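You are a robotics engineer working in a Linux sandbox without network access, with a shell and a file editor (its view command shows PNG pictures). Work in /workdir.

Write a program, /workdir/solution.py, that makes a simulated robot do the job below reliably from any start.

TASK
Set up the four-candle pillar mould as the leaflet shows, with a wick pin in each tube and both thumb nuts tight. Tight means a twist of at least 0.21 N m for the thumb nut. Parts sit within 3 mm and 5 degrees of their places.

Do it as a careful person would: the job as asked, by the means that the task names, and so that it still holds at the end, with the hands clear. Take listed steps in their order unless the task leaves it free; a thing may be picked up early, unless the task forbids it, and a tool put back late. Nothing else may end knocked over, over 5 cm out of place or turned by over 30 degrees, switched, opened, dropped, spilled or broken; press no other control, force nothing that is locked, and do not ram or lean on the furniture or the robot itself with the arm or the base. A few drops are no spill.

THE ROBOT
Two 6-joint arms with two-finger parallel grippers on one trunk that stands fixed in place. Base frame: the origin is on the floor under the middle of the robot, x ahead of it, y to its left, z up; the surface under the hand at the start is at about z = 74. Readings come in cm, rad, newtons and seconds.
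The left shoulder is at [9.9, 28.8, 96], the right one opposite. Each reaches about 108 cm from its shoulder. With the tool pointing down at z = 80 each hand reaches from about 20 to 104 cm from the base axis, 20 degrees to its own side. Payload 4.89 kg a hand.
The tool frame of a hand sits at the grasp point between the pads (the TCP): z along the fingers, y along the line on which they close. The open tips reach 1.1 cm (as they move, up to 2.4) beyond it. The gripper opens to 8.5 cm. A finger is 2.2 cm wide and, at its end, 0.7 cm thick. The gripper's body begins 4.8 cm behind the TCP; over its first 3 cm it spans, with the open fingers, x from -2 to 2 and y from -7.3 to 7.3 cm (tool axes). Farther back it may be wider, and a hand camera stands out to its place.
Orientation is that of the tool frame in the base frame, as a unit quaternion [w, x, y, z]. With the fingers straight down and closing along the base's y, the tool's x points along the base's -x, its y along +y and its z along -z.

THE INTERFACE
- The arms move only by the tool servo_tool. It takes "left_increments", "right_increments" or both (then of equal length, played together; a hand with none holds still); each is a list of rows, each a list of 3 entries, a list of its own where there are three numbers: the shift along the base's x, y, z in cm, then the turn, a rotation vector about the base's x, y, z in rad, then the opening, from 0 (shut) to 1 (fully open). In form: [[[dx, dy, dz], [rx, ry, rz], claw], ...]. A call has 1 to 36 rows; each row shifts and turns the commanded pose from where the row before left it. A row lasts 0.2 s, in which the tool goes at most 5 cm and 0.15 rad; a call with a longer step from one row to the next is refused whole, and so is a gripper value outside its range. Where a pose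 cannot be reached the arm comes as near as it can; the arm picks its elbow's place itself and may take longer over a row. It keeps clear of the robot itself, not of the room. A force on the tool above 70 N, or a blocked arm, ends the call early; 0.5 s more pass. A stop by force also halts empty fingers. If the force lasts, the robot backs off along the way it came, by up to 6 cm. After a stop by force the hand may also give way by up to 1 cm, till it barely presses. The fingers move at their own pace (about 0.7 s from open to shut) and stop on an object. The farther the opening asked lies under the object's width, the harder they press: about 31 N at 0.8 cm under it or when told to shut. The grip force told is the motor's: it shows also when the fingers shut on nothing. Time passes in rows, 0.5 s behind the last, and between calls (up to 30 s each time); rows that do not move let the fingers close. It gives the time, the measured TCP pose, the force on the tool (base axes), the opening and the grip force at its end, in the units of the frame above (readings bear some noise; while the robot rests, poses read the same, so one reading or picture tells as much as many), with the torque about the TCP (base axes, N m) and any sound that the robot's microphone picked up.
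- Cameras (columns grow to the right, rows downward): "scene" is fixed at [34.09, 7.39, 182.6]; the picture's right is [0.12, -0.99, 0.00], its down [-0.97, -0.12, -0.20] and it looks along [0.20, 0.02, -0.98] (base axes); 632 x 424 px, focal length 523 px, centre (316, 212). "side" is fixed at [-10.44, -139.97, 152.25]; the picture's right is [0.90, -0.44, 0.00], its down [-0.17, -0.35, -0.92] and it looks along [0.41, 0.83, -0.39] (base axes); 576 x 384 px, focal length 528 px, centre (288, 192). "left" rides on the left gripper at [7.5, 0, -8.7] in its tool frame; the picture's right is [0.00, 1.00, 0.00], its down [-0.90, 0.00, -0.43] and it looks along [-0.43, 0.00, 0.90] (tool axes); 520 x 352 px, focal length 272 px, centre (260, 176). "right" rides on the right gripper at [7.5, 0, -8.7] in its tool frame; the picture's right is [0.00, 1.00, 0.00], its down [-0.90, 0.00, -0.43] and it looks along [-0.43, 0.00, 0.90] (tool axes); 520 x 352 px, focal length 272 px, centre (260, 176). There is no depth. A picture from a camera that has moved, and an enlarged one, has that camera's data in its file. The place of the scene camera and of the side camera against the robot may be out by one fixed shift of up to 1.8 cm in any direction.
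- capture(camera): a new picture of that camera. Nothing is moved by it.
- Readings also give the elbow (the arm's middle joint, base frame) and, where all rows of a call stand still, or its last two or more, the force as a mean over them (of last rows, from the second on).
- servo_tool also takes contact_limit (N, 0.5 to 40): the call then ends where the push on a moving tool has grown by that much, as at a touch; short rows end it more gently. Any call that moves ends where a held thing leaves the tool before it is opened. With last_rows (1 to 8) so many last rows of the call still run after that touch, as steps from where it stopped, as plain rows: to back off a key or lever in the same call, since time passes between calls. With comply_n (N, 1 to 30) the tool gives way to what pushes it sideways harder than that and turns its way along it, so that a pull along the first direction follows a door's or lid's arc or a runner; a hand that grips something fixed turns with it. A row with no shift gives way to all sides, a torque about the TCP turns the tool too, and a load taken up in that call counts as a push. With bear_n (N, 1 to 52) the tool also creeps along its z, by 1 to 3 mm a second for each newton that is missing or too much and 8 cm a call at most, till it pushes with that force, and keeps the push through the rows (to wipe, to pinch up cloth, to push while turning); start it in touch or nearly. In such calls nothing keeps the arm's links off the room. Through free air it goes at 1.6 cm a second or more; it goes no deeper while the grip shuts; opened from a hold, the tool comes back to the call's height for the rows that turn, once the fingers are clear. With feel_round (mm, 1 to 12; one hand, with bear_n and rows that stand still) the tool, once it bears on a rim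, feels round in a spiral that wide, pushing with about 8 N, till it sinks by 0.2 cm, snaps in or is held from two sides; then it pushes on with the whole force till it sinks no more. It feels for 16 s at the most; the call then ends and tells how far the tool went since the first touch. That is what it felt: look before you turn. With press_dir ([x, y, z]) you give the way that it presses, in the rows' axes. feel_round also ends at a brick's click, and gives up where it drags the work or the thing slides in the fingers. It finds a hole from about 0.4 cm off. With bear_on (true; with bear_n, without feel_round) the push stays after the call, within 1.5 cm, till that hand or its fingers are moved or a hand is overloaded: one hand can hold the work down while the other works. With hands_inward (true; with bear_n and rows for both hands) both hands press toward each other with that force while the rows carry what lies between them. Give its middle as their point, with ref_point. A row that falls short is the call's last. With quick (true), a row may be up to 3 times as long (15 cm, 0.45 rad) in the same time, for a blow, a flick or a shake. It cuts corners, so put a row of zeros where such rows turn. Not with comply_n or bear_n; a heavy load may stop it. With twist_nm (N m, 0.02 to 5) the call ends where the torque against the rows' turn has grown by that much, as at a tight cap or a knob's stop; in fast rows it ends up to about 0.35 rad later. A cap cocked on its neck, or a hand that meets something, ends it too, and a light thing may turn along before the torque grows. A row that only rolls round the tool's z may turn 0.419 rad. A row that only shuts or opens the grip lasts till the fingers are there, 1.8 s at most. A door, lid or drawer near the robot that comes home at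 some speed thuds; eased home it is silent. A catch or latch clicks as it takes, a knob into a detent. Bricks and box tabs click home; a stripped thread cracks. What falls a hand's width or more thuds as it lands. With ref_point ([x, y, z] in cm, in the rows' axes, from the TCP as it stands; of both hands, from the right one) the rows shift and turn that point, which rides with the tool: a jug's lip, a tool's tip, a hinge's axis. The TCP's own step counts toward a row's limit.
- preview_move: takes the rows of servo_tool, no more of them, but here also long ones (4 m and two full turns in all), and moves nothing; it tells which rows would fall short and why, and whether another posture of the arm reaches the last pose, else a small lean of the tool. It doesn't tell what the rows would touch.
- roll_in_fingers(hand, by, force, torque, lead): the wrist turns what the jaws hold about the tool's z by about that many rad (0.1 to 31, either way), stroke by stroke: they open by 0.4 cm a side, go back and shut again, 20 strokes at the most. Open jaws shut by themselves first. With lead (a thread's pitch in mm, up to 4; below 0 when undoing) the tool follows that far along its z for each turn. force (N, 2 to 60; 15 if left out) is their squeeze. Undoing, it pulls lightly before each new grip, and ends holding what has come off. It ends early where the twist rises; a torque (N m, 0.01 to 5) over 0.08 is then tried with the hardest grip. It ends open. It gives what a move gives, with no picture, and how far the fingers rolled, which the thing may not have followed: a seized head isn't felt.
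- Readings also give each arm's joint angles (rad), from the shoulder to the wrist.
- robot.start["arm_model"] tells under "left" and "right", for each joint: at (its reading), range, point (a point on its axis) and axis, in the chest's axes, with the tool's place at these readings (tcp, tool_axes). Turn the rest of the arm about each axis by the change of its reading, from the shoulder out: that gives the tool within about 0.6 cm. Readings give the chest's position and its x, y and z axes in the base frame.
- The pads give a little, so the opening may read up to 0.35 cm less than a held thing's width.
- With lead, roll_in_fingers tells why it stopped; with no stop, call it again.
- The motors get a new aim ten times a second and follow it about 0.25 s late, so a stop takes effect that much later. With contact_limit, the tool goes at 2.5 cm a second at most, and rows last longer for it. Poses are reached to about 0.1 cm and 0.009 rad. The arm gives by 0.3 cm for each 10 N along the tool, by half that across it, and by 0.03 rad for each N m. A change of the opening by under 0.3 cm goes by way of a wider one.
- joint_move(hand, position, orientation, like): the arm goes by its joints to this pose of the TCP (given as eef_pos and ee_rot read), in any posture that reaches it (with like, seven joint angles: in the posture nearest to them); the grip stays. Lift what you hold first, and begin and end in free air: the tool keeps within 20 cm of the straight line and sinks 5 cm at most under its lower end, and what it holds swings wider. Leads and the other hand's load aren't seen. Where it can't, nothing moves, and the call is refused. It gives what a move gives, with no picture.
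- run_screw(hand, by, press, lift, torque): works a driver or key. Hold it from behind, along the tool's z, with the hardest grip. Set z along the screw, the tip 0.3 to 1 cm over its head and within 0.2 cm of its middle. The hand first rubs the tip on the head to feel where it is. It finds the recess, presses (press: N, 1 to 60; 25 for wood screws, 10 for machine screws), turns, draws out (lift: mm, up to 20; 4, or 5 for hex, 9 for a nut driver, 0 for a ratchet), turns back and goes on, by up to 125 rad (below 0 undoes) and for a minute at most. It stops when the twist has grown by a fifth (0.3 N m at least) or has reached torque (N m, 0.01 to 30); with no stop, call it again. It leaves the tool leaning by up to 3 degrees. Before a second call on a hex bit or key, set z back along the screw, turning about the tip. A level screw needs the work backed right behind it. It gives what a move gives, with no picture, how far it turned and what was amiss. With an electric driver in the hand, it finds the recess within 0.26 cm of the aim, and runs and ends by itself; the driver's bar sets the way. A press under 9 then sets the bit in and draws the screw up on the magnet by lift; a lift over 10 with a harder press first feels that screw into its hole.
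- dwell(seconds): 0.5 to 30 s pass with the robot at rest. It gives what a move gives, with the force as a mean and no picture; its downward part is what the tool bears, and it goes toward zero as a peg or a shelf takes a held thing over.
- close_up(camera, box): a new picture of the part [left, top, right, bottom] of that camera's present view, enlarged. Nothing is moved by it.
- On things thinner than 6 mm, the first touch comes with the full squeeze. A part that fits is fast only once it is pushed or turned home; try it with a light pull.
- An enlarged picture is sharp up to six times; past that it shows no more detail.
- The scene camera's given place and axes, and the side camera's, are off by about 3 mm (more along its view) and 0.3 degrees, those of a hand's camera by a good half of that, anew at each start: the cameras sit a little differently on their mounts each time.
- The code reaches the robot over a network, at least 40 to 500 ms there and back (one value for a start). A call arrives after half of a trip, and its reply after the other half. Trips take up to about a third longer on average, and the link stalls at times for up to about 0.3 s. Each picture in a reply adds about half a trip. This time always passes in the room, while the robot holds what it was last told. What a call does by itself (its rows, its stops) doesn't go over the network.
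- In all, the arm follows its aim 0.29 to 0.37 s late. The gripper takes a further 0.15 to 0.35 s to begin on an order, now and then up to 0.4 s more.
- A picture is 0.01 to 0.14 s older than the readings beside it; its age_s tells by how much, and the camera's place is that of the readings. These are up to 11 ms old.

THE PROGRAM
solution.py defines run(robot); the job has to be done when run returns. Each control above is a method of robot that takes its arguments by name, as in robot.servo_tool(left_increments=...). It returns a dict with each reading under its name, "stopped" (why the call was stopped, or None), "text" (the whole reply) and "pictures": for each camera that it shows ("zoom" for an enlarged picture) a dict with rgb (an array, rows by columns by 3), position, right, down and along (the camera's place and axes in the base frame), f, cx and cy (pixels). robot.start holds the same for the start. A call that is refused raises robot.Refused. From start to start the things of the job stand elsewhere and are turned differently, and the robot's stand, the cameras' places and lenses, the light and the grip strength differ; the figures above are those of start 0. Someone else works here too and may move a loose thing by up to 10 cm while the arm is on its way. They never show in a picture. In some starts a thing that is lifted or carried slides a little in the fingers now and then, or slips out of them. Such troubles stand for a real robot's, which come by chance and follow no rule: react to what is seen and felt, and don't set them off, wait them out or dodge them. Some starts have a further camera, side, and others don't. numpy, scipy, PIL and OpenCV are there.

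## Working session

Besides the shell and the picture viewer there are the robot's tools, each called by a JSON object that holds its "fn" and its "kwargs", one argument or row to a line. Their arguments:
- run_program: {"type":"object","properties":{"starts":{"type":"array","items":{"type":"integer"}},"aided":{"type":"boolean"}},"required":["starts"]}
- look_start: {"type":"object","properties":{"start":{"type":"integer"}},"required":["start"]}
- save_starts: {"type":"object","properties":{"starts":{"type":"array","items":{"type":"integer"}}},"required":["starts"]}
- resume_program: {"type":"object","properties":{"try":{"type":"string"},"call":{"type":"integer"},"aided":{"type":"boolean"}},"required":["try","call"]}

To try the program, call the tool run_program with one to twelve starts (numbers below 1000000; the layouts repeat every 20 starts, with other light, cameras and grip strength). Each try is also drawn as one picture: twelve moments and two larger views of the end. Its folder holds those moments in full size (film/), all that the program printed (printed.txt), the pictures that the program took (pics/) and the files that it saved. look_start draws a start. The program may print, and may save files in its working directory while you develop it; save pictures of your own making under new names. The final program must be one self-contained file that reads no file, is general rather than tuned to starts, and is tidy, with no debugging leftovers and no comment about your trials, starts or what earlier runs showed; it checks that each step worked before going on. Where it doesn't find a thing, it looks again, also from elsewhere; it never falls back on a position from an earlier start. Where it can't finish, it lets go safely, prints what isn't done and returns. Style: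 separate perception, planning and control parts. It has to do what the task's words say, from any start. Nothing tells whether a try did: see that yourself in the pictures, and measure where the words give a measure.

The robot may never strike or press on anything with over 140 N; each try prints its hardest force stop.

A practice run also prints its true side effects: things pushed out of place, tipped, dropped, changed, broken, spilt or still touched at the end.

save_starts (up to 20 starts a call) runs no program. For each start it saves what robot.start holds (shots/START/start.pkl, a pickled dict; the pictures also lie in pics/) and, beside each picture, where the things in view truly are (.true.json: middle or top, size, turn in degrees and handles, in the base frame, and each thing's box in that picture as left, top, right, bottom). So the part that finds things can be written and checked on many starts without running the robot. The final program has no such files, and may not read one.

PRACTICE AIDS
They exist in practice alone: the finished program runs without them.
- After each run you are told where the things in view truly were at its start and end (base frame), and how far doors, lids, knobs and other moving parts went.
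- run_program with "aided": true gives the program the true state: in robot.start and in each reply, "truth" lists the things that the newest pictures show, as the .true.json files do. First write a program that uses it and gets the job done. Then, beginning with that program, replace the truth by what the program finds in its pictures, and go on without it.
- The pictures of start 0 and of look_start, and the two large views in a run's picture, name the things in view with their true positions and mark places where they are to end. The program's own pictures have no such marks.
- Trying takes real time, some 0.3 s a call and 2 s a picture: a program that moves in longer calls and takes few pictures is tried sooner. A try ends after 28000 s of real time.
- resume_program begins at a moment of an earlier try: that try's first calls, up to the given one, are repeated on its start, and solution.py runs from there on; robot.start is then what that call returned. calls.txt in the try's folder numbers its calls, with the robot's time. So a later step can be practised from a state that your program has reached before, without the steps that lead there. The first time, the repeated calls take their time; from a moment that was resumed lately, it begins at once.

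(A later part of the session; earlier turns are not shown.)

```bash
cd /workdir/dev; sed -n 1,330p src/b_*.py
```

```text
# =============================================================================================
# Perception
# =============================================================================================

TABLE_COLOUR = np.array([79.0, 100.0, 87.0])


def ramp(x, low, high):
    return np.clip((x - low) / (high - low), 0, 1)


class View:
    """A picture of a hand camera, with the camera's place corrected by its mounting error."""

    def __init__(self, picture, gap, mount=np.zeros(6)):
        self.rgb = np.asarray(picture["rgb"], np.float32)
        self.gap = gap
        self.focal = float(picture["f"])
        self.centre = np.array([picture["cx"], picture["cy"]], float)
        self.told_position = np.array(picture["position"], float)
        self.told_axes = Rotation.from_matrix(
            np.array([picture[k] for k in ("right", "down", "along")], float).T).as_matrix()
        tool_axes = self.told_axes @ CAMERA_AXES.T
        self.tool = Pose(self.told_position - tool_axes @ CAMERA_AT, tool_axes)
        self.remount(mount)

    def remount(self, mount):
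        self.position = self.told_position + self.told_axes @ mount[:3]
        self.axes = self.told_axes @ Rotation.from_rotvec(mount[3:]).as_matrix()

    def depth(self, points):
        return (np.asarray(points) - self.position) @ self.axes[:, 2]

    def project(self, points):
        local = (np.asarray(points) - self.position) @ self.axes
        return self.centre + self.focal * local[..., :2] / np.maximum(local[..., 2:], 0.3)

    def on_level(self, pixels, z):
        """Where the rays through these pixels meet the height z."""
        rays = (np.asarray(pixels) - self.centre) / self.focal @ self.axes[:, :2].T + self.axes[:, 2]
        return self.position + rays * (z - self.position[2]) / np.minimum(rays[..., 2:], -0.02)

    def sample(self, image, pixels, outside=0.0):
        return ndimage.map_coordinates(image, [pixels[..., 1] - 0.5, pixels[..., 0] - 0.5],
                                       order=1, cval=outside)

    def draw(self, hulls, grow=0, origin=(0, 0), shape=None):
        """A mask of these convex bodies, in the whole picture or in a window of it."""
        mask = np.zeros(shape or self.rgb.shape[:2], np.uint8)
        for hull in hulls:
            if self.depth(hull).max() > 1:
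                pixels = np.clip(self.project(hull) - origin - 0.5, -2000, 2000)
                cv2.fillConvexPoly(mask, cv2.convexHull(np.int32(pixels * 16)), 1, shift=4)
        return grown(mask, grow)

    @cached_property
    def open_view(self):
        """1 where the hand's own fingers don't stand in the way."""
        hulls = [self.tool.world(box_corners(*box)) for box in finger_boxes(self.gap)]
        return 1 - self.draw(hulls, grow=int(self.focal / 90)).astype(np.float32)

    def open_view_past(self, hulls):
        """1 where neither the fingers nor these bodies stand in the way."""
        return self.open_view * (1 - self.draw(hulls, grow=3))

    @cached_property
    def colours(self):
        """How much each pixel has of each colour, after a white balance on the green table."""
        smooth = cv2.GaussianBlur(self.rgb, (0, 0), 0.6)
        r, g, b = smooth.transpose(2, 0, 1)
        table = (g > 1.1 * r) & (g < 1.6 * r) & (g > 1.03 * b) & (g < 1.35 * b) & (g > 35)
        if table.mean() > 0.03:
            smooth = smooth * np.float32(TABLE_COLOUR / np.median(smooth[table], axis=0))
        r, g, b = smooth.transpose(2, 0, 1)
        total = r + g + b + 15
        red = ramp((r - g) / total, 0.1, 0.25) * ramp((g - b) / total, 0.17, 0.11)
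        yellow = ramp((np.minimum(r, g) - b) / total, 0.06, 0.15)
        blue = ramp((b - r) / total, 0.09, 0.17)
        plain = ramp((r - g) / total, 0.1, 0.05) * (1 - yellow) * (1 - blue)
        green = ramp((g - (r + b) / 2) / total, 0.012, 0.042)
        return {"red": red, "yellow": yellow, "blue": blue,
                "green": plain * green, "grey": plain * (1 - green),
                "bright": plain * ramp(r, 90, 125) * (1 - green ** 2),
                "dark": plain * (1 - green) * ramp(g, 100, 80)}

    @cached_property
    def table(self):
        """1 within the table's outline."""
        green = cv2.erode(np.uint8(self.colours["green"] > 0.8), np.ones((7, 7), np.uint8))
        mask = np.zeros_like(green)
        if green.any():
            cv2.fillConvexPoly(mask, cv2.convexHull(cv2.findNonZero(green)), 1)
        return mask

    def level_map(self, image, z, centre, half, step):
        """The image as it lies at height z, on a square grid (rows along x) about centre."""
        ticks = np.arange(-half, half + step / 2, step)
        x, y = np.meshgrid(centre[0] + ticks, centre[1] + ticks, indexing="ij")
        pixels = self.project(np.stack([x, y, np.full_like(x, z)], axis=-1))
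        return self.sample(image, pixels).astype(np.float32)


def grown(mask, pixels):
    if pixels < 1:
        return mask
    return cv2.dilate(mask, cv2.getStructuringElement(cv2.MORPH_ELLIPSE, (2 * pixels + 1,) * 2))


# ---- fitting a model's edges to a picture ---------------------------------------------------

@dataclass
class Edges:
    """Points on edges, each with a tangent and a direction in which the picture gets darker."""
    points: np.ndarray
    tangents: np.ndarray
    darker: np.ndarray

    @classmethod
    def ring(cls, radius, height, sign, x=0.0, count=48):
        around = spokes(count)
        return cls(radius * around + [x, 0, height], np.cross(UP, around), sign * around)

    @classmethod
    def line(cls, start, end, darker, count):
        points = np.linspace(start, end, count)
        return cls(points, np.tile(unit(points[1] - points[0]), (count, 1)), np.tile(darker, (count, 1)))

    @classmethod
    def join(cls, many):
        return cls(*(np.vstack([getattr(e, name) for e in many])
                     for name in ("points", "tangents", "darker")))

    def only(self, chosen):
        return Edges(self.points[chosen], self.tangents[chosen], self.darker[chosen])

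    def on(self, part):
        return Edges(part.world(self.points), self.tangents @ part.axes.T, self.darker @ part.axes.T)


def find_edges(view, image, edges, reach, least, usable=None):
    """The sharpest step in the image near each model point: pixels, normals and validity."""
    pixels = view.project(edges.points)
    along = unit(view.project(edges.points + 0.01 * edges.tangents) - pixels)
    normals = along[:, ::-1] * [1, -1]
    side = ((view.project(edges.points + 0.01 * edges.darker) - pixels) * normals).sum(1)
    normals = normals * np.where(side < 0, -1, 1)[:, None]
    step = 0.25
    offsets = np.arange(-reach - 2, reach + 2.01, step)
    profiles = view.sample(image, pixels[:, None] + offsets[:, None] * normals[:, None], np.nan)
    fall = -ndimage.gaussian_filter1d(profiles, 0.7 / step, axis=1, order=1, mode="nearest") / step
    fall = np.nan_to_num(fall)
    inner = np.abs(offsets) <= reach
    peak = np.argmax(np.where(inner, fall, -np.inf), axis=1)
    before, top, after = (fall[np.arange(len(peak)), peak + k] for k in (-1, 0, 1))
    shift = np.clip(0.5 * (before - after) / np.minimum(before - 2 * top + after, -1e-6), -1, 1)
    found = pixels + (offsets[peak] + step * shift)[:, None] * normals
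    visible = view.sample(view.open_view if usable is None else usable, pixels) > 0.9
    return found, normals, visible & (top > least) & (top >= before) & (top >= after), visible


def solve(residuals, start, spread, centre=None, scale=0.4, rounds=6):
    """Robust least squares in pixels; spread is how far each unknown may be from centre."""
    x = np.array(start, float)
    centre = x.copy() if centre is None else centre
    spread = np.asarray(spread, float)
    for _ in range(rounds):
        r = residuals(x)
        jacobian = np.stack([(residuals(x + h) - r) / h.sum()
                             for h in np.diag(np.minimum(spread * 0.01, 1e-3))], axis=1)
        weighted = jacobian.T / (scale ** 2 + r ** 2)
        x -= np.linalg.solve(weighted @ jacobian + np.diag(spread ** -2.0),
                             weighted @ r + (x - centre) / spread ** 2)
    return x


def fit_part(view, image, part, edges, spread, reach, pivot=None, least=2.5, usable=None):
    """Shifts and turns a part till its edges lie on the image's.

    spread tells how far it may shift along, and turn about, the axes of pivot. The score becomes
    the share of the edge points in view that agree.
    """
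    pivot = pivot or Pose(part.position)
    spread = np.asarray(spread, float)
    free = spread > 0

    def moved(x):
        change = np.zeros(6)
        change[free] = x
        return part.turned(pivot.axes @ change[3:], pivot.position).shifted(pivot.axes @ change[:3])

    pixels = reach * view.focal / max(view.depth(part.world(edges.points)).mean(), 8)
    x = start = np.zeros(free.sum())
    for within in [r for r in (pixels, pixels / 2) if r > 2.5] + [2.5, 1.5]:
        found, normals, good, visible = find_edges(view, image, edges.on(moved(x)), within, least, usable)
        if good.sum() < 8:
            return replace(part, score=0.0)

        def residuals(y):
            return ((view.project(moved(y).world(edges.points)) - found) * normals).sum(1)[good]

        x = solve(residuals, x, spread[free], start, scale=max(0.4, within / 5), rounds=4)
    agree = (np.abs(residuals(x)) < 0.5 + view.focal / 1400).sum()
    return replace(moved(x), score=float(agree / max(visible.sum(), len(good) / 4)))


# ---- the round parts ------------------------------------------------------------------------

def ring_edges(rings):
    return Edges.join([Edges.ring(*ring) for ring in rings])


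def outline_edges(view, part):
    """The points of a round part's rims that lie on its outline in this view."""
    rims = {rim for r0, r1, z0, z1, _ in part.kind.frusta for rim in ((r0, z0), (r1, z1))}
    edges = Edges.join([Edges.ring(radius, height, 1) for radius, height in sorted(rims)])
    beyond = view.project(part.world(edges.points + 0.08 * edges.darker))
    outside = np.ones(len(beyond), bool)
    for hull in part.hulls():
        contour = cv2.convexHull(np.float32(view.project(hull)))
        outside &= [cv2.pointPolygonTest(contour, (float(u), float(v)), False) < 0 for u, v in beyond]
    return edges.only(outside)


def coloured_hulls(part):
    """The pieces of a part that show its colour: of a pin, that is the top of its foot."""
    if part.kind is PIN:
        return [part.world(PIN.radius * spokes(24) + 0.8 * UP)]
    return part.hulls()


def match_outline(view, colour, usable, part, reach):
    """Slides a part's outline over a colour map. Gives it at its best place, with a score."""
    hulls = coloured_hulls(part)
    pixels = view.project(np.vstack(hulls))
    if view.depth(part.position) < 4 or np.ptp(pixels, axis=0).max() > 400:
        return replace(part, score=0.0)
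    rim = int(np.clip(0.25 * view.focal / view.depth(part.position), 2, 5))
    low = np.floor(pixels.min(0)).astype(int) - rim - 2
    size = np.ceil(pixels.max(0)).astype(int) + rim + 3 - low
    inside = view.draw(hulls, origin=low, shape=(size[1], size[0]))
    around = (grown(inside, rim) - inside).astype(np.float32)
    inside = inside.astype(np.float32)

    def window(image):
        shift = np.float32([[1, 0, reach - low[0]], [0, 1, reach - low[1]]])
        return cv2.warpAffine(image, shift, tuple(int(s) + 2 * reach for s in size),
                              flags=cv2.INTER_NEAREST)

    def share(template, least):
        seen = cv2.matchTemplate(window(usable), template, cv2.TM_CCORR)
        hit = cv2.matchTemplate(window(colour * usable), template, cv2.TM_CCORR)
        return hit / np.maximum(seen, least * template.sum() + 1e-6)

    scores = share(inside, 0.85) - share(around, 0.3)
    row, column = np.unravel_index(np.argmax(scores), scores.shape)
    anchor = np.vstack(hulls).mean(0)
    moved = view.on_level(view.project(anchor) + [column - reach, row - reach], anchor[2])
    return replace(part.shifted(moved - anchor), score=float(scores[row, column]))


def table_around(view, part, usable):
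    """The share of green table in a band round the part."""
    inside = view.draw(part.hulls())
    gap = int(np.clip(0.2 * view.focal / view.depth(part.position), 2, 5))
    band = (grown(inside, 2 * gap) - grown(inside, gap)) * usable
    return float((band * view.colours["green"]).sum() / max(band.sum(), 1))


def shows_bare_table(view, part, usable):
    """Whether the view shows plain table where the part was thought to be."""
    pixels = view.project(np.vstack(coloured_hulls(part)))
    inside = view.draw(coloured_hulls(part)) > 0
    return bool(view.sample(usable, pixels).mean() > 0.7 and inside.any()
                and (view.colours["green"] * usable)[inside].mean() > 0.6)


def centre_standing(view, part, usable=None, reach=0.3):
    """Centres a part that stands on either end by the rings on top of it."""
    rings = part.kind.rings if part.axis[2] > 0 else part.kind.under_rings
    return fit_part(view, view.rgb[..., part.kind.channel], part, ring_edges(rings),
                    (1, 1, 0, 0, 0, 0), reach, least=1.5, usable=usable)


def right_way_up(view, part, usable=None):
    """Above zero if the view shows the top of this upright part, below if it shows its underside."""
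    if not part.kind.under_rings:
        return 1.0
    return (centre_standing(view, part, usable).score
            - centre_standing(view, part.flipped(), usable).score - 0.13)


def standing_parts(view, kind, usable):
    """The parts of one kind that stand upright on the table in this view."""
    colour = view.colours[kind.colour].copy()
    blobs, _ = ndimage.label(grown(np.uint8(colour * usable > 0.5), 1))
    rise = np.vstack(coloured_hulls(Part(np.zeros(3), kind=kind)))[:, 2].mean()
    found = []
    for index, box in enumerate(ndimage.find_objects(blobs), 1):
        for _ in range(3):
            rows, columns = np.nonzero((blobs[box] == index) & (colour[box] > 0.5))
            if len(rows) < 12:
                break
            pixels = np.c_[columns + box[1].start, rows + box[0].start] + 0.5
            foot = view.on_level(pixels.mean(0), TABLE + rise) - rise * UP
            disc = np.pi * (kind.radius * view.focal / view.depth(foot)) ** 2
            if not (0.25 * disc < len(rows) < (15 if kind is TUBE else 2.8) * disc
                    and view.depth(foot) < 75):
                break
            part = Part(foot, kind=kind)
            for reach in (int(np.ptp(pixels, axis=0).max() / 2) + 2, 4, 2):
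                part = match_outline(view, colour, usable, part, reach)
            if part.score < 0.45:
                break
            apart = all(flat_distance(part.position, other.position) > 2 * kind.radius for other in found)
            if apart and table_around(view, part, usable) > 0.4:
                found.append(centre_standing(view, part, usable))
            colour[view.draw(coloured_hulls(part), grow=2) > 0] = 0
    return [part for part in found
            if part.score > kind.least_score and right_way_up(view, part, usable) > 0]


# ---- the base and the trough ----------------------------------------------------------------

def plate_edges(kind, long_from=0.0):
    """The sides of a bright plate with rounded corners; the long ones from long_from outward."""
    length, width, z = kind.plate
    x, y = length / 2, width / 2
    lines = []
    for s in (-1, 1):
```

```bash
cd /workdir/dev; sed -n 331,650p src/b_*.py
```

```text
        lines.append(Edges.line((s * x, 1 - y, z), (s * x, y - 1, z), (s, 0, 0), 16))
        lines += [Edges.line((t * long_from, s * y, z), (t * (x - 1), s * y, z), (0, s, 0),
                             int(2 * (x - long_from)) + 1) for t in (-1, 1)]
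    return Edges.join(lines)


PLATE_EDGES = {
    BASE: plate_edges(BASE),
    TROUGH: Edges.join([plate_edges(TROUGH, TROUGH_WALLS / 2 + 0.8)]
                       + [Edges.ring(TROUGH_HOLE, TROUGH_FLOOR - 0.05, -1, x, 32) for x in SOCKETS]
                       + [Edges.ring(EAR_HOLE, TROUGH_FLOOR, -1, x, 20) for x in STUDS])}


def centre_plate(view, plate, reach, usable=None, spread=(2, 2, 0, 0, 0, 0.2)):
    return fit_part(view, view.rgb.min(axis=2), plate, PLATE_EDGES[plate.kind], spread, reach,
                    least=6, usable=usable)


def find_plate(view, kind, usable):
    """The best place on the table for a bright rectangle with a row of round holes."""
    length, width, height = kind.plate
    z, step = TABLE + height, 0.4
    centre = view.on_level(view.centre, z)
    half = min(1.1 * (view.position[2] - z), 60) // step * step
    evidence = view.level_map((2 * view.colours["bright"] - 1) * usable, z, centre, half, step)
    x, y = np.meshgrid(*[np.arange(-42, 43) * step] * 2, indexing="ij")
    best = Part.level(kind, 0, 0, score=-1.0)
    for angle in np.radians(np.arange(0, 180, 3)):
        along, across = x * np.cos(angle) + y * np.sin(angle), y * np.cos(angle) - x * np.sin(angle)
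        beyond = np.maximum(np.abs(along) - length / 2, np.abs(across) - width / 2)
        hole = np.min([np.hypot(along - s, across) for s in SOCKETS], axis=0) < 1.4
        face, band = (beyond < -0.2) & ~hole, (beyond > 0.3) & (beyond < 1.3)
        kernel = face / face.sum() - band / band.sum()
        if kind is TROUGH:
            kernel += face / face.sum() - hole / hole.sum()
        scores = cv2.filter2D(evidence, -1, np.float32(kernel), borderType=cv2.BORDER_CONSTANT)
        i, j = np.unravel_index(np.argmax(scores), scores.shape)
        if scores[i, j] > best.score:
            best = Part.level(kind, centre[0] - half + i * step, centre[1] - half + j * step, angle,
                              score=float(scores[i, j]))
    return centre_plate(view, best, 1.0 if kind is BASE else 0.7, usable)


def calibrate(views, base):
    """The mounting errors of the hand cameras and the base's place, from views of the base.

    views maps each hand to its views. The last unknown of each camera is the number of pixels
    by which its blur widens bright things.
    """
    hands = list(views)
    start = np.r_[base.position[:2], base.heading, np.zeros(7 * len(hands))]
    spread = np.r_[2, 2, 0.2, np.tile([0.1, 0.1, 0.2, 0.002, 0.002, 0.001, 0.03], len(hands))]

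    def posed(x):
        edges = PLATE_EDGES[BASE].on(Part.level(BASE, *x[:3]))
        for hand, own in zip(hands, x[3:].reshape(-1, 7)):
            for view in views[hand]:
                view.remount(own[:6])
                yield view, edges, own[6]

    x = start
    for reach in (8, 4, 2, 1.5):
        seen = [find_edges(view, view.rgb.min(axis=2), edges, reach, 6) for view, edges, _ in posed(x)]

        def residuals(y):
            return np.concatenate([((view.project(edges.points) - found) * normals).sum(1)[good] + blur
                                   for (view, edges, blur), (found, normals, good, _)
                                   in zip(posed(y), seen)])

        x = solve(residuals, x, spread, start, scale=max(0.3, reach / 5), rounds=4)
    error = float(np.median(np.abs(residuals(x))))
    return dict(zip(hands, x[3:].reshape(-1, 7)[:, :6])), Part.level(BASE, *x[:3]), error


# ---- a part that has fallen -----------------------------------------------------------------

def stray_evidence(view, kind, known, distance):
    """+1 where a pixel has the kind's colour, -1 where it hasn't, and 0 where that tells nothing."""
    colour = view.colours["grey" if kind is PIN else kind.colour]
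    alike = [part for part in known if kind in (PIN, part.kind) or kind is SPACER and part.kind in ROUND_KINDS]
    across = 2 * int(1.7 * kind.radius * view.focal / distance) + 1
    solid = view.colours["green"] < 0.5 if kind is PIN else colour > 0.5
    too_wide = cv2.morphologyEx(np.uint8(solid), cv2.MORPH_OPEN,
                                cv2.getStructuringElement(cv2.MORPH_ELLIPSE, (across, across)))
    telling = view.open_view * (1 - view.draw(hulls_of(alike), grow=2)) * (1 - grown(too_wide, 2))
    if kind in (PIN, SPACER):
        telling = telling * view.table
    unhidden = 1 - view.draw(hulls_of(known)[1:], grow=1)
    return np.float32(telling * (colour - (1 - colour) * unhidden))


def carve(views, evidence, centre):
    """The largest lumps of space that two views or more show in colour, and none without it."""
    step, half = 0.3, 24
    ticks = np.arange(-half, half, step)
    grid = np.stack(np.meshgrid(centre[0] + ticks, centre[1] + ticks,
                                np.arange(TABLE + 0.15, STUD_TOP + 2, step), indexing="ij"), axis=-1)
    votes = np.zeros(grid.shape[:3])
    for view, image in zip(views, evidence):
        alive = votes >= 0
        columns, rows = (view.project(grid[alive]) + 1).astype(int).T
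        padded = np.pad(cv2.dilate(image, np.ones((2, 2))), 1)
        values = padded[rows.clip(0, padded.shape[0] - 1), columns.clip(0, padded.shape[1] - 1)]
        votes[alive] += np.where(values < -0.6, -9, values > 0)
    lumps, _ = ndimage.label(votes >= 2, np.ones((3, 3, 3)))
    sizes = np.bincount(lumps[lumps > 0], votes[lumps > 0] ** 4, minlength=1)
    return [grid[lumps == index] for index in np.argsort(-sizes)[:4] if sizes[index] > 250]


def silhouettes(views, evidence, part, margin=0):
    """For each view, the part's silhouette and the evidence in a window round it."""
    hulls = part.hulls()
    corners = np.vstack(hulls)
    for view, image in zip(views, evidence):
        pixels = view.project(corners)
        low = np.maximum(pixels.min(0) - 1 - margin, 0).astype(int)
        high = np.maximum(pixels.max(0) + 2 + margin, 0).astype(int)
        window = image[low[1]:high[1], low[0]:high[0]]
        if window.size:
            yield view.draw(hulls, origin=low, shape=window.shape), window


def fit_stray(views, evidence, kind, lump):
    """The pose, at any slant, in which a part's silhouettes cover most colour near this lump."""
    def covered(part):
        return (sum(float((inside * window).sum()) for inside, window in silhouettes(views, evidence, part))
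                - 300 * max(TABLE - 0.1 - part.lowest, 0))

    def climb(part, steps):
        best = covered(part)
        for step in steps:
            turn = step / max(kind.radius, kind.height / 2)
            pivots = (0.5,) if kind is not PIN else (0.03, 1.0)
            for _ in range(8):
                moves = [part.shifted(sign * step * way) for sign in (-1, 1) for way in part.axes.T]
                moves += [part.turned(sign * turn * way, part.at(share * kind.height))
                          for sign in (-1, 1) for way in part.axes.T[:2] for share in pivots]
                gains = [covered(move) for move in moves]
                if max(gains) <= best:
                    break
                best, part = max(gains), moves[int(np.argmax(gains))]
        return part

    centre = lump.mean(0)
    longest = np.linalg.svd(lump - centre, full_matrices=False)[2][0]
    axes = [UP, longest, -longest] + [np.sin(slant) * way + np.cos(slant) * UP
                                      for slant in (0.8, np.pi / 2, 2.2) for way in spokes(24)]
    upright = Part(centre - kind.height / 2 * UP, kind=kind, stray=True)
    starts = [part.shifted(share * kind.height * part.axis)
              for part in [upright.aimed(axis, centre) for axis in axes] + [upright.flipped()]
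              for share in np.linspace(-0.45, 0.45, 7 if kind is PIN else 3)]
    starts = [part.shifted(max(TABLE - part.lowest, 0) * UP) for part in starts]
    distinct = []
    for part in sorted(starts, key=covered, reverse=True):
        if len(distinct) < 7 and all(part.axis @ other.axis < 0.85 for other in distinct):
            distinct.append(part)
    rough = sorted((climb(part, (0.4, 0.2)) for part in distinct), key=covered)
    return max((climb(part, (0.1, 0.05)) for part in rough[-3:]), key=covered)


def outline_score(views, evidence, part):
    """Near 1 if the part's colour fills its silhouettes and ends at their rims."""
    sums = np.zeros(5)
    for inside, window in silhouettes(views, evidence, part, 5):
        band = grown(inside, 5) - grown(inside, 1)
        sums += [(inside * window).sum(), (inside * np.abs(window)).sum(), inside.sum(),
                 (band * np.maximum(window, 0)).sum(), band.sum()]
    return float(sums[0] / max(sums[1], 0.3 * sums[2], 1) - sums[3] / max(sums[4], 1))


def at_rest(views, part):
    """A fitted part, set level if the rings on top of it show, and set onto what it lies on."""
    if abs(part.axis[2]) > 0.7 and part.kind is not PIN:
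        level = (part if part.axis[2] > 0 else part.reversed()).aimed(UP, part.waist)
        if sum(right_way_up(view, level) for view in views) < 0:
            level = level.reversed()
        rings = np.median([centre_standing(view, level, reach=0.4).score for view in views])
        if rings > part.kind.least_score + 0.15 or abs(part.axis[2]) > 0.98:
            part = level
        elif abs(part.axis[2]) > 0.9 and part.axis @ level.axis < 0:
            part = part.reversed()
    elif part.axis[2] > 0.99:
        part = part.aimed(UP, part.position)
    drop = min((z - part.lowest for z in (TABLE, BASE_TOP, SPACER.seat)), key=abs)
    return part.shifted(drop * UP) if abs(drop) < 0.5 else part


def is_borne(part, known):
    """Whether a part touches the table or a known part, rather than hanging in the air."""
    others = cKDTree(np.vstack([other.surface() for other in known]))
    return part.lowest < TABLE + 0.7 or others.query(part.surface())[0].min() < 0.7


def find_stray(views, kind, known, centre):
    """The best sighting of a part of this kind, at any pose, that is none of the known parts.

    known begins with the base.
    """
    evidence = [stray_evidence(view, kind, known, view.depth(centre)) for view in views]
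    parts = [fit_stray(views, evidence, kind, lump) for lump in carve(views, evidence, centre)]
    parts = [at_rest(views, replace(part, score=outline_score(views, evidence, part))) for part in parts]
    return max((part for part in parts if part.score > 0.3 and is_borne(part, known)),
               key=lambda part: part.score, default=None)


# ---- a part in the hand ---------------------------------------------------------------------

SEEN_IN_HAND = (PIN, SEAL, TUBE, TROUGH)


def locate_held(view, held, slide):
    """Where a part (given in the tool frame) now sits in the fingers.

    slide is how far it may have moved along the fingers.
    """
    kind, part = held.kind, held.carried_by(view.tool)
    pads = Pose(view.tool.world(1.2 * UP), view.tool.axes)
    if kind is TROUGH:
        image, edges, spread = view.rgb.min(axis=2), PLATE_EDGES[kind], (0.1, 0.02, slide, 0, 0.01, 0.002)
    elif kind is PIN:
        image, edges, spread = view.rgb.min(axis=2), ring_edges(kind.rings), (0.01, 0.02, slide, 0.003, 0.01, 0)
    else:
        image, edges = 100 * view.colours[kind.colour], outline_edges(view, part)
        spread = (0.1, 0.02, slide, 0, 0.01 if kind is TUBE else 0.002, 0)
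    return fit_part(view, image, part, edges, spread, 0.7, pads, least=4).relative_to(view.tool)


# ---- a part at its seat ---------------------------------------------------------------------

def colour_share(view, part):
    inside = view.draw(coloured_hulls(part)) * view.open_view
    return float((inside * view.colours[part.kind.colour]).sum() / max(inside.sum(), 20))


def sits_home(view, part):
    """Whether the view shows this part at its seat: its colour, and its edges where they belong."""
    if part.kind is SPACER:
        seen = fit_part(view, -view.rgb.mean(axis=2), part, outline_edges(view, part),
                        (1, 1, 0, 0, 0, 0), 0.3, least=3)
    elif part.kind is TROUGH:
        seen = centre_plate(view, part, 0.4)
    else:
        seen = centre_standing(view, part)
    return (seen.score > 0.35 and flat_distance(seen.position, part.position) < 0.33
            and colour_share(view, part) > (0.65 if part.kind is PIN else 0.3))


# ---- what is known of the table -------------------------------------------------------------

class Bench:
    """The base, the parts that are home on it, those still loose, and points where a finger was stopped."""

    def __init__(self, base):
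        self.base = base
        self.home = set()
        self.loose = []
        self.bumps = []

    def open_places(self, kind):
        return [place for place in kind.places if (kind, place) not in self.home]

    def loose_of(self, kind):
        return [part for part in self.loose if part.kind is kind]

    def lacks(self, kind):
        return len(self.loose_of(kind)) < len(self.open_places(kind))

    def assembly(self):
        return [self.base] + [seated(kind, place, self.base) for kind, place in self.home]

    def obstacles(self, *without):
        parts = [part for part in self.assembly() + self.loose if part not in without]
        return np.vstack([part.surface() for part in parts] + self.bumps)

    def forget(self, part):
        self.loose = [other for other in self.loose if other is not part]

    def note(self, part):
        self.loose = [old for old in self.loose if old.kind is not part.kind
                      or part.kind is not TROUGH and flat_distance(old.middle, part.middle) > 1.8] + [part]

    def follow_base(self, view, held=None):
        """Keeps up with small shifts of the base. Gives False if the view shows that it has gone."""
        above = self.assembly()[1:] + ([held.carried_by(view.tool)] if held else [])
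        usable = view.open_view_past(hulls_of(above) + self.base.hulls()[1:])
        rim = view.project(PLATE_EDGES[BASE].on(self.base).points)
        if (view.sample(usable, rim) > 0.9).mean() < 0.2:
            return True
        base = centre_plate(view, self.base, 0.5, usable, (0.05, 0.05, 0, 0, 0, 0.005))
        if base.score > 0.55:
            self.base = base
        return base.score > 0.55

    def take_in(self, view):
        """Brings the standing parts up to date with a view. Gives those that it shows."""
        usable = view.open_view_past(hulls_of(self.assembly()))
        self.loose = [part for part in self.loose if part.stray or not shows_bare_table(view, part, usable)]
        seen = []
        if self.open_places(TROUGH):
            known = [centre_plate(view, part, 0.5, usable) for part in self.loose_of(TROUGH)]
            seen = [part for part in known or [find_plate(view, TROUGH, usable)]
                    if part.score > TROUGH.least_score]
        usable = view.open_view_past(hulls_of(self.assembly() + (seen or self.loose_of(TROUGH))))
        for kind in ROUND_KINDS:
            if self.open_places(kind):
                seen += standing_parts(view, kind, usable)
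        for part in seen:
            self.note(part)
        return seen

    def take_in_home(self, view, kind):
        """Notes the places at which the view shows a part of this kind to be home."""
        self.home |= {(kind, place) for place in self.open_places(kind)
                      if sits_home(view, seated(kind, place, self.base))}
```

```bash
cd /workdir/runs; cut -c1-260 019_start3/log.txt | head -120
```

```text
[22 None] survey [67.99 -5.96 74.00] [4, 4, 4, 1, 2, 2] ['[0.027 0.051 -0.226 -0.004 0.001 -0.000]', '[-0.038 -0.036 0.180 0.000 0.003 0.001]']
[25 None] TAKE wick pin right [60.1 3.5 80.6] 0.96  ang [0 0] room 2.00 gap 2.1  true [60.1, 3.4, 80.6] tilt 0
     got gap 0.27 N 32.2 held [-0.05 0.00 12.91] [-0.00 -0.00 -1.00]
INJECT wick pin 6 18
   [30 t=69.5] servo_tool None ['heard: thud']
## [30 69.5] Trying again: the wick pin slipped out of the fingers.
[34 69.5] TAKE wick pin right [60.6 3.7 80.6] 0.94  ang [0 0] room 2.00 gap 2.1  true [60.6, 3.6, 80.6] tilt 0
     got gap 0.27 N 32.3 held [-0.07 -0.00 12.78] [0.00 0.00 -1.00]
     touch [49 107.8] tcp [67.97 -14.04 87.47] goal z 87.15 foot [-8.01 0.06 74.72] F [0.3, -0.9, -0.1] (0.15, 3)
     IN [49 107.8] -8.1 foot [-8.01 0.06 74.72]
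     inspect True [68.0 -14.1 81.3]  true [68.0, -14.1, 81.3] tilt 0
[55 107.8] TAKE wick pin right [60.0 14.5 80.6] 0.98  ang [0 0] room 2.00 gap 2.1  true [60.0, 14.5, 80.6] tilt 0
     got gap 0.34 N 32.3 held [-0.05 -0.00 12.79] [0.00 0.00 -1.00]
INJECT wick pin 0 16
   [63 t=135.5] servo_tool None ['heard: thud, thud']
## [63 135.5] Trying again: the wick pin slipped out of the fingers.
   round [65 135.5] wick pin [68.2 -8.6 74.0] {}
     stray [71 135.5] None
   round [71 135.5] wick pin [76.0 -21.0 74.0] {}
     stray [77 135.5] None
   round [77 135.5] wick pin [56.0 -21.0 74.0] {}
     stray [83 135.5] None
   round [83 135.5] wick pin [76.0 9.0 74.0] {}
     stray [90 135.5] None
   round [90 135.5] wick pin [56.0 9.0 74.0] {}
     stray [96 135.5] None
   round [96 135.5] wick pin [76.0 -51.0 74.0] {}
     stray [103 135.5] None
   round [103 135.5] wick pin [56.0 -51.0 74.0] {}
     stray [109 135.5] None
   round [109 135.5] wick pin [76.0 39.0 74.0] {}
     stray [116 135.5] None
   round [116 135.5] wick pin [56.0 39.0 74.0] {}
     stray [122 135.5] None
   round [122 135.5] wick pin [70.0 -6.0 74.0] {}
     stray [129 135.5] None
   round [129 135.5] wick pin [84.0 -6.0 74.0] {}
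     stray [135 135.5] None
   round [135 135.5] wick pin [52.0 -6.0 74.0] {}
     stray [141 135.5] None
   round [141 135.5] wick pin [70.0 -34.0 74.0] {}
     stray [147 135.5] None
   round [147 135.5] wick pin [84.0 -34.0 74.0] {}
     stray [153 135.5] None
   round [153 135.5] wick pin [52.0 -34.0 74.0] {}
     stray [159 135.5] None
   round [159 135.5] wick pin [70.0 22.0 74.0] {}
     stray [166 135.5] None
   round [166 135.5] wick pin [84.0 22.0 74.0] {}
     stray [172 135.5] None
   round [172 135.5] wick pin [52.0 22.0 74.0] {}
     stray [178 135.5] None
   round [178 135.5] wick pin [70.0 -61.0 74.0] {}
     stray [185 135.5] None
   round [185 135.5] wick pin [84.0 -61.0 74.0] {}
     stray [191 135.5] None
   round [191 135.5] wick pin [52.0 -61.0 74.0] {}
     stray [197 135.5] None
   round [197 135.5] wick pin [70.0 49.0 74.0] {}
   [203 t=571.9] servo_tool stopped in row 24 (left hand): the arm was blocked; the commanded pose ['the left forearm leant on something, up to 20 N']
## [203 571.9] Trying again: the arm was stopped on its way.
   [204 t=576.0] servo_tool None ['the left forearm leant on something, up to 6 N']
   round [205 571.9] wick pin [72.5 51.4 74.0] {}
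   [210 t=592.0] servo_tool stopped in row 22 (left hand): the arm was blocked (forearm on somethi ['the left forearm leant on something, up to 58 N', 'hardest press of base, trunk or arm so far: 50 N']
## [210 592.0] Trying again: the arm was stopped on its way.
   [211 t=596.1] servo_tool None ['hardest press of base, trunk or arm so far: 50 N']
   round [212 592.0] wick pin [75.0 51.3 74.0] {}
   [213 t=601.0] servo_tool None ['hardest press of base, trunk or arm so far: 50 N']
   [215 t=606.0] servo_tool None ['hardest press of base, trunk or arm so far: 50 N']
   [217 t=612.0] servo_tool stopped in row 22 (left hand): the arm was blocked (forearm on somethi ['the left forearm leant on something, up to 70 N', 'hardest press of base, trunk or arm so far: 62 N']
## [217 612.0] Trying again: the arm was stopped on its way.
   [218 t=616.2] servo_tool None ['hardest press of base, trunk or arm so far: 62 N']
   round [219 612.0] wick pin [77.5 51.1 74.0] {}
   [220 t=620.8] servo_tool None ['hardest press of base, trunk or arm so far: 62 N']
   [222 t=625.8] servo_tool None ['hardest press of base, trunk or arm so far: 62 N']
   [224 t=632.1] servo_tool stopped in row 22 (left hand): the arm was blocked (forearm on somethi ['the left forearm leant on something, up to 54 N', 'hardest press of base, trunk or arm so far: 62 N']
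## [224 632.1] Trying again: the arm was stopped on its way.
   [225 t=636.4] servo_tool None ['hardest press of base, trunk or arm so far: 62 N']
     base [226 632.1] True [0.05 0.01] 0.0011 1.00
   round [226 632.1] wick pin [80.0 50.8 74.0] {}
   [227 t=641.4] servo_tool None ['hardest press of base, trunk or arm so far: 62 N']
   [229 t=646.4] servo_tool None ['hardest press of base, trunk or arm so far: 62 N']
   [231 t=651.5] servo_tool stopped in row 21 (left hand): the arm was blocked (forearm on somethi ['the left forearm leant on something, up to 20 N', 'hardest press of base, trunk or arm so far: 62 N']
## [231 651.5] Trying again: the arm was stopped on its way.
   [232 t=655.8] servo_tool None ['the left forearm leant on something, up to 5 N', 'hardest press of base, trunk or arm so far: 62 N']
   round [233 651.5] wick pin [82.5 52.1 74.0] {}
   [234 t=661.0] servo_tool None ['hardest press of base, trunk or arm so far: 62 N']
   [236 t=665.8] servo_tool None ['hardest press of base, trunk or arm so far: 62 N']
   [238 t=671.5] servo_tool stopped in row 21 (left hand): the arm was blocked (forearm on somethi ['the left forearm leant on something, up to 97 N', 'hardest press of base, trunk or arm so far: 90 N']
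## [238 671.5] Trying again: the arm was stopped on its way.
   [239 t=675.8] servo_tool None ['hardest press of base, trunk or arm so far: 90 N']
   round [240 671.5] wick pin [85.0 51.2 74.0] {}
   [241 t=680.8] servo_tool None ['hardest press of base, trunk or arm so far: 90 N']
   [243 t=685.6] servo_tool None ['hardest press of base, trunk or arm so far: 90 N']
   [245 t=691.5] servo_tool stopped in row 22 (left hand): the arm was blocked (forearm on somethi ['the left forearm leant on something, up to 61 N', 'hardest press of base, trunk or arm so far: 90 N']
## [245 691.5] Trying again: the arm was stopped on its way.
   [246 t=695.8] servo_tool None ['hardest press of base, trunk or arm so far: 90 N']
   round [247 691.5] wick pin [87.7 50.6 74.0] {}
   [248 t=700.7] servo_tool None ['hardest press of base, trunk or arm so far: 90 N']
   [250 t=705.4] servo_tool None ['hardest press of base, trunk or arm so far: 90 N']
   [252 t=711.4] servo_tool stopped in row 22 (left hand): the arm was blocked; the commanded pose ['the left forearm leant on something, up to 60 N', 'hardest press of base, trunk or arm so far: 90 N']
## [252 711.4] Trying again: the arm was stopped on its way.
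   [253 t=715.7] servo_tool None ['hardest press of base, trunk or arm so far: 90 N']
   round [254 711.4] wick pin [89.9 50.1 74.0] {}
   [255 t=720.6] servo_tool None ['hardest press of base, trunk or arm so far: 90 N']
   [257 t=725.4] servo_tool None ['hardest press of base, trunk or arm so far: 90 N']
   [259 t=730.7] servo_tool stopped in row 23 (left hand): the arm was blocked (forearm on somethi ['the left forearm leant on something, up to 61 N', 'hardest press of base, trunk or arm so far: 90 N']
## [259 730.7] Trying again: the arm was stopped on its way.
   [260 t=735.0] servo_tool None ['the left forearm leant on something, up to 15 N', 'hardest press of base, trunk or arm so far: 90 N']
   round [261 730.7] wick pin [90.4 50.8 74.0] {}
   [262 t=739.9] servo_tool None ['hardest press of base, trunk or arm so far: 90 N']
   [264 t=744.6] servo_tool None ['hardest press of base, trunk or arm so far: 90 N']
   [266 t=750.0] servo_tool stopped in row 22 (left hand): the arm was blocked (forearm on somethi ['the left forearm leant on something, up to 66 N', 'hardest press of base, trunk or arm so far: 90 N']
## [266 750.0] Trying again: the arm was stopped on its way.
   [267 t=754.3] servo_tool None ['the left forearm leant on something, up to 16 N', 'hardest press of base, trunk or arm so far: 90 N']
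   round [268 750.0] wick pin [90.3 51.2 74.0] {}
   [269 t=759.1] servo_tool None ['hardest press of base, trunk or arm so far: 90 N']
   [271 t=763.9] servo_tool None ['hardest press of base, trunk or arm so far: 90 N']
   [273 t=769.0] servo_tool stopped in row 22 (left hand): the arm was blocked (forearm on somethi ['the left forearm leant on something, up to 54 N', 'hardest press of base, trunk or arm so far: 90 N']
## [273 769.0] Trying again: the arm was stopped on its way.
```

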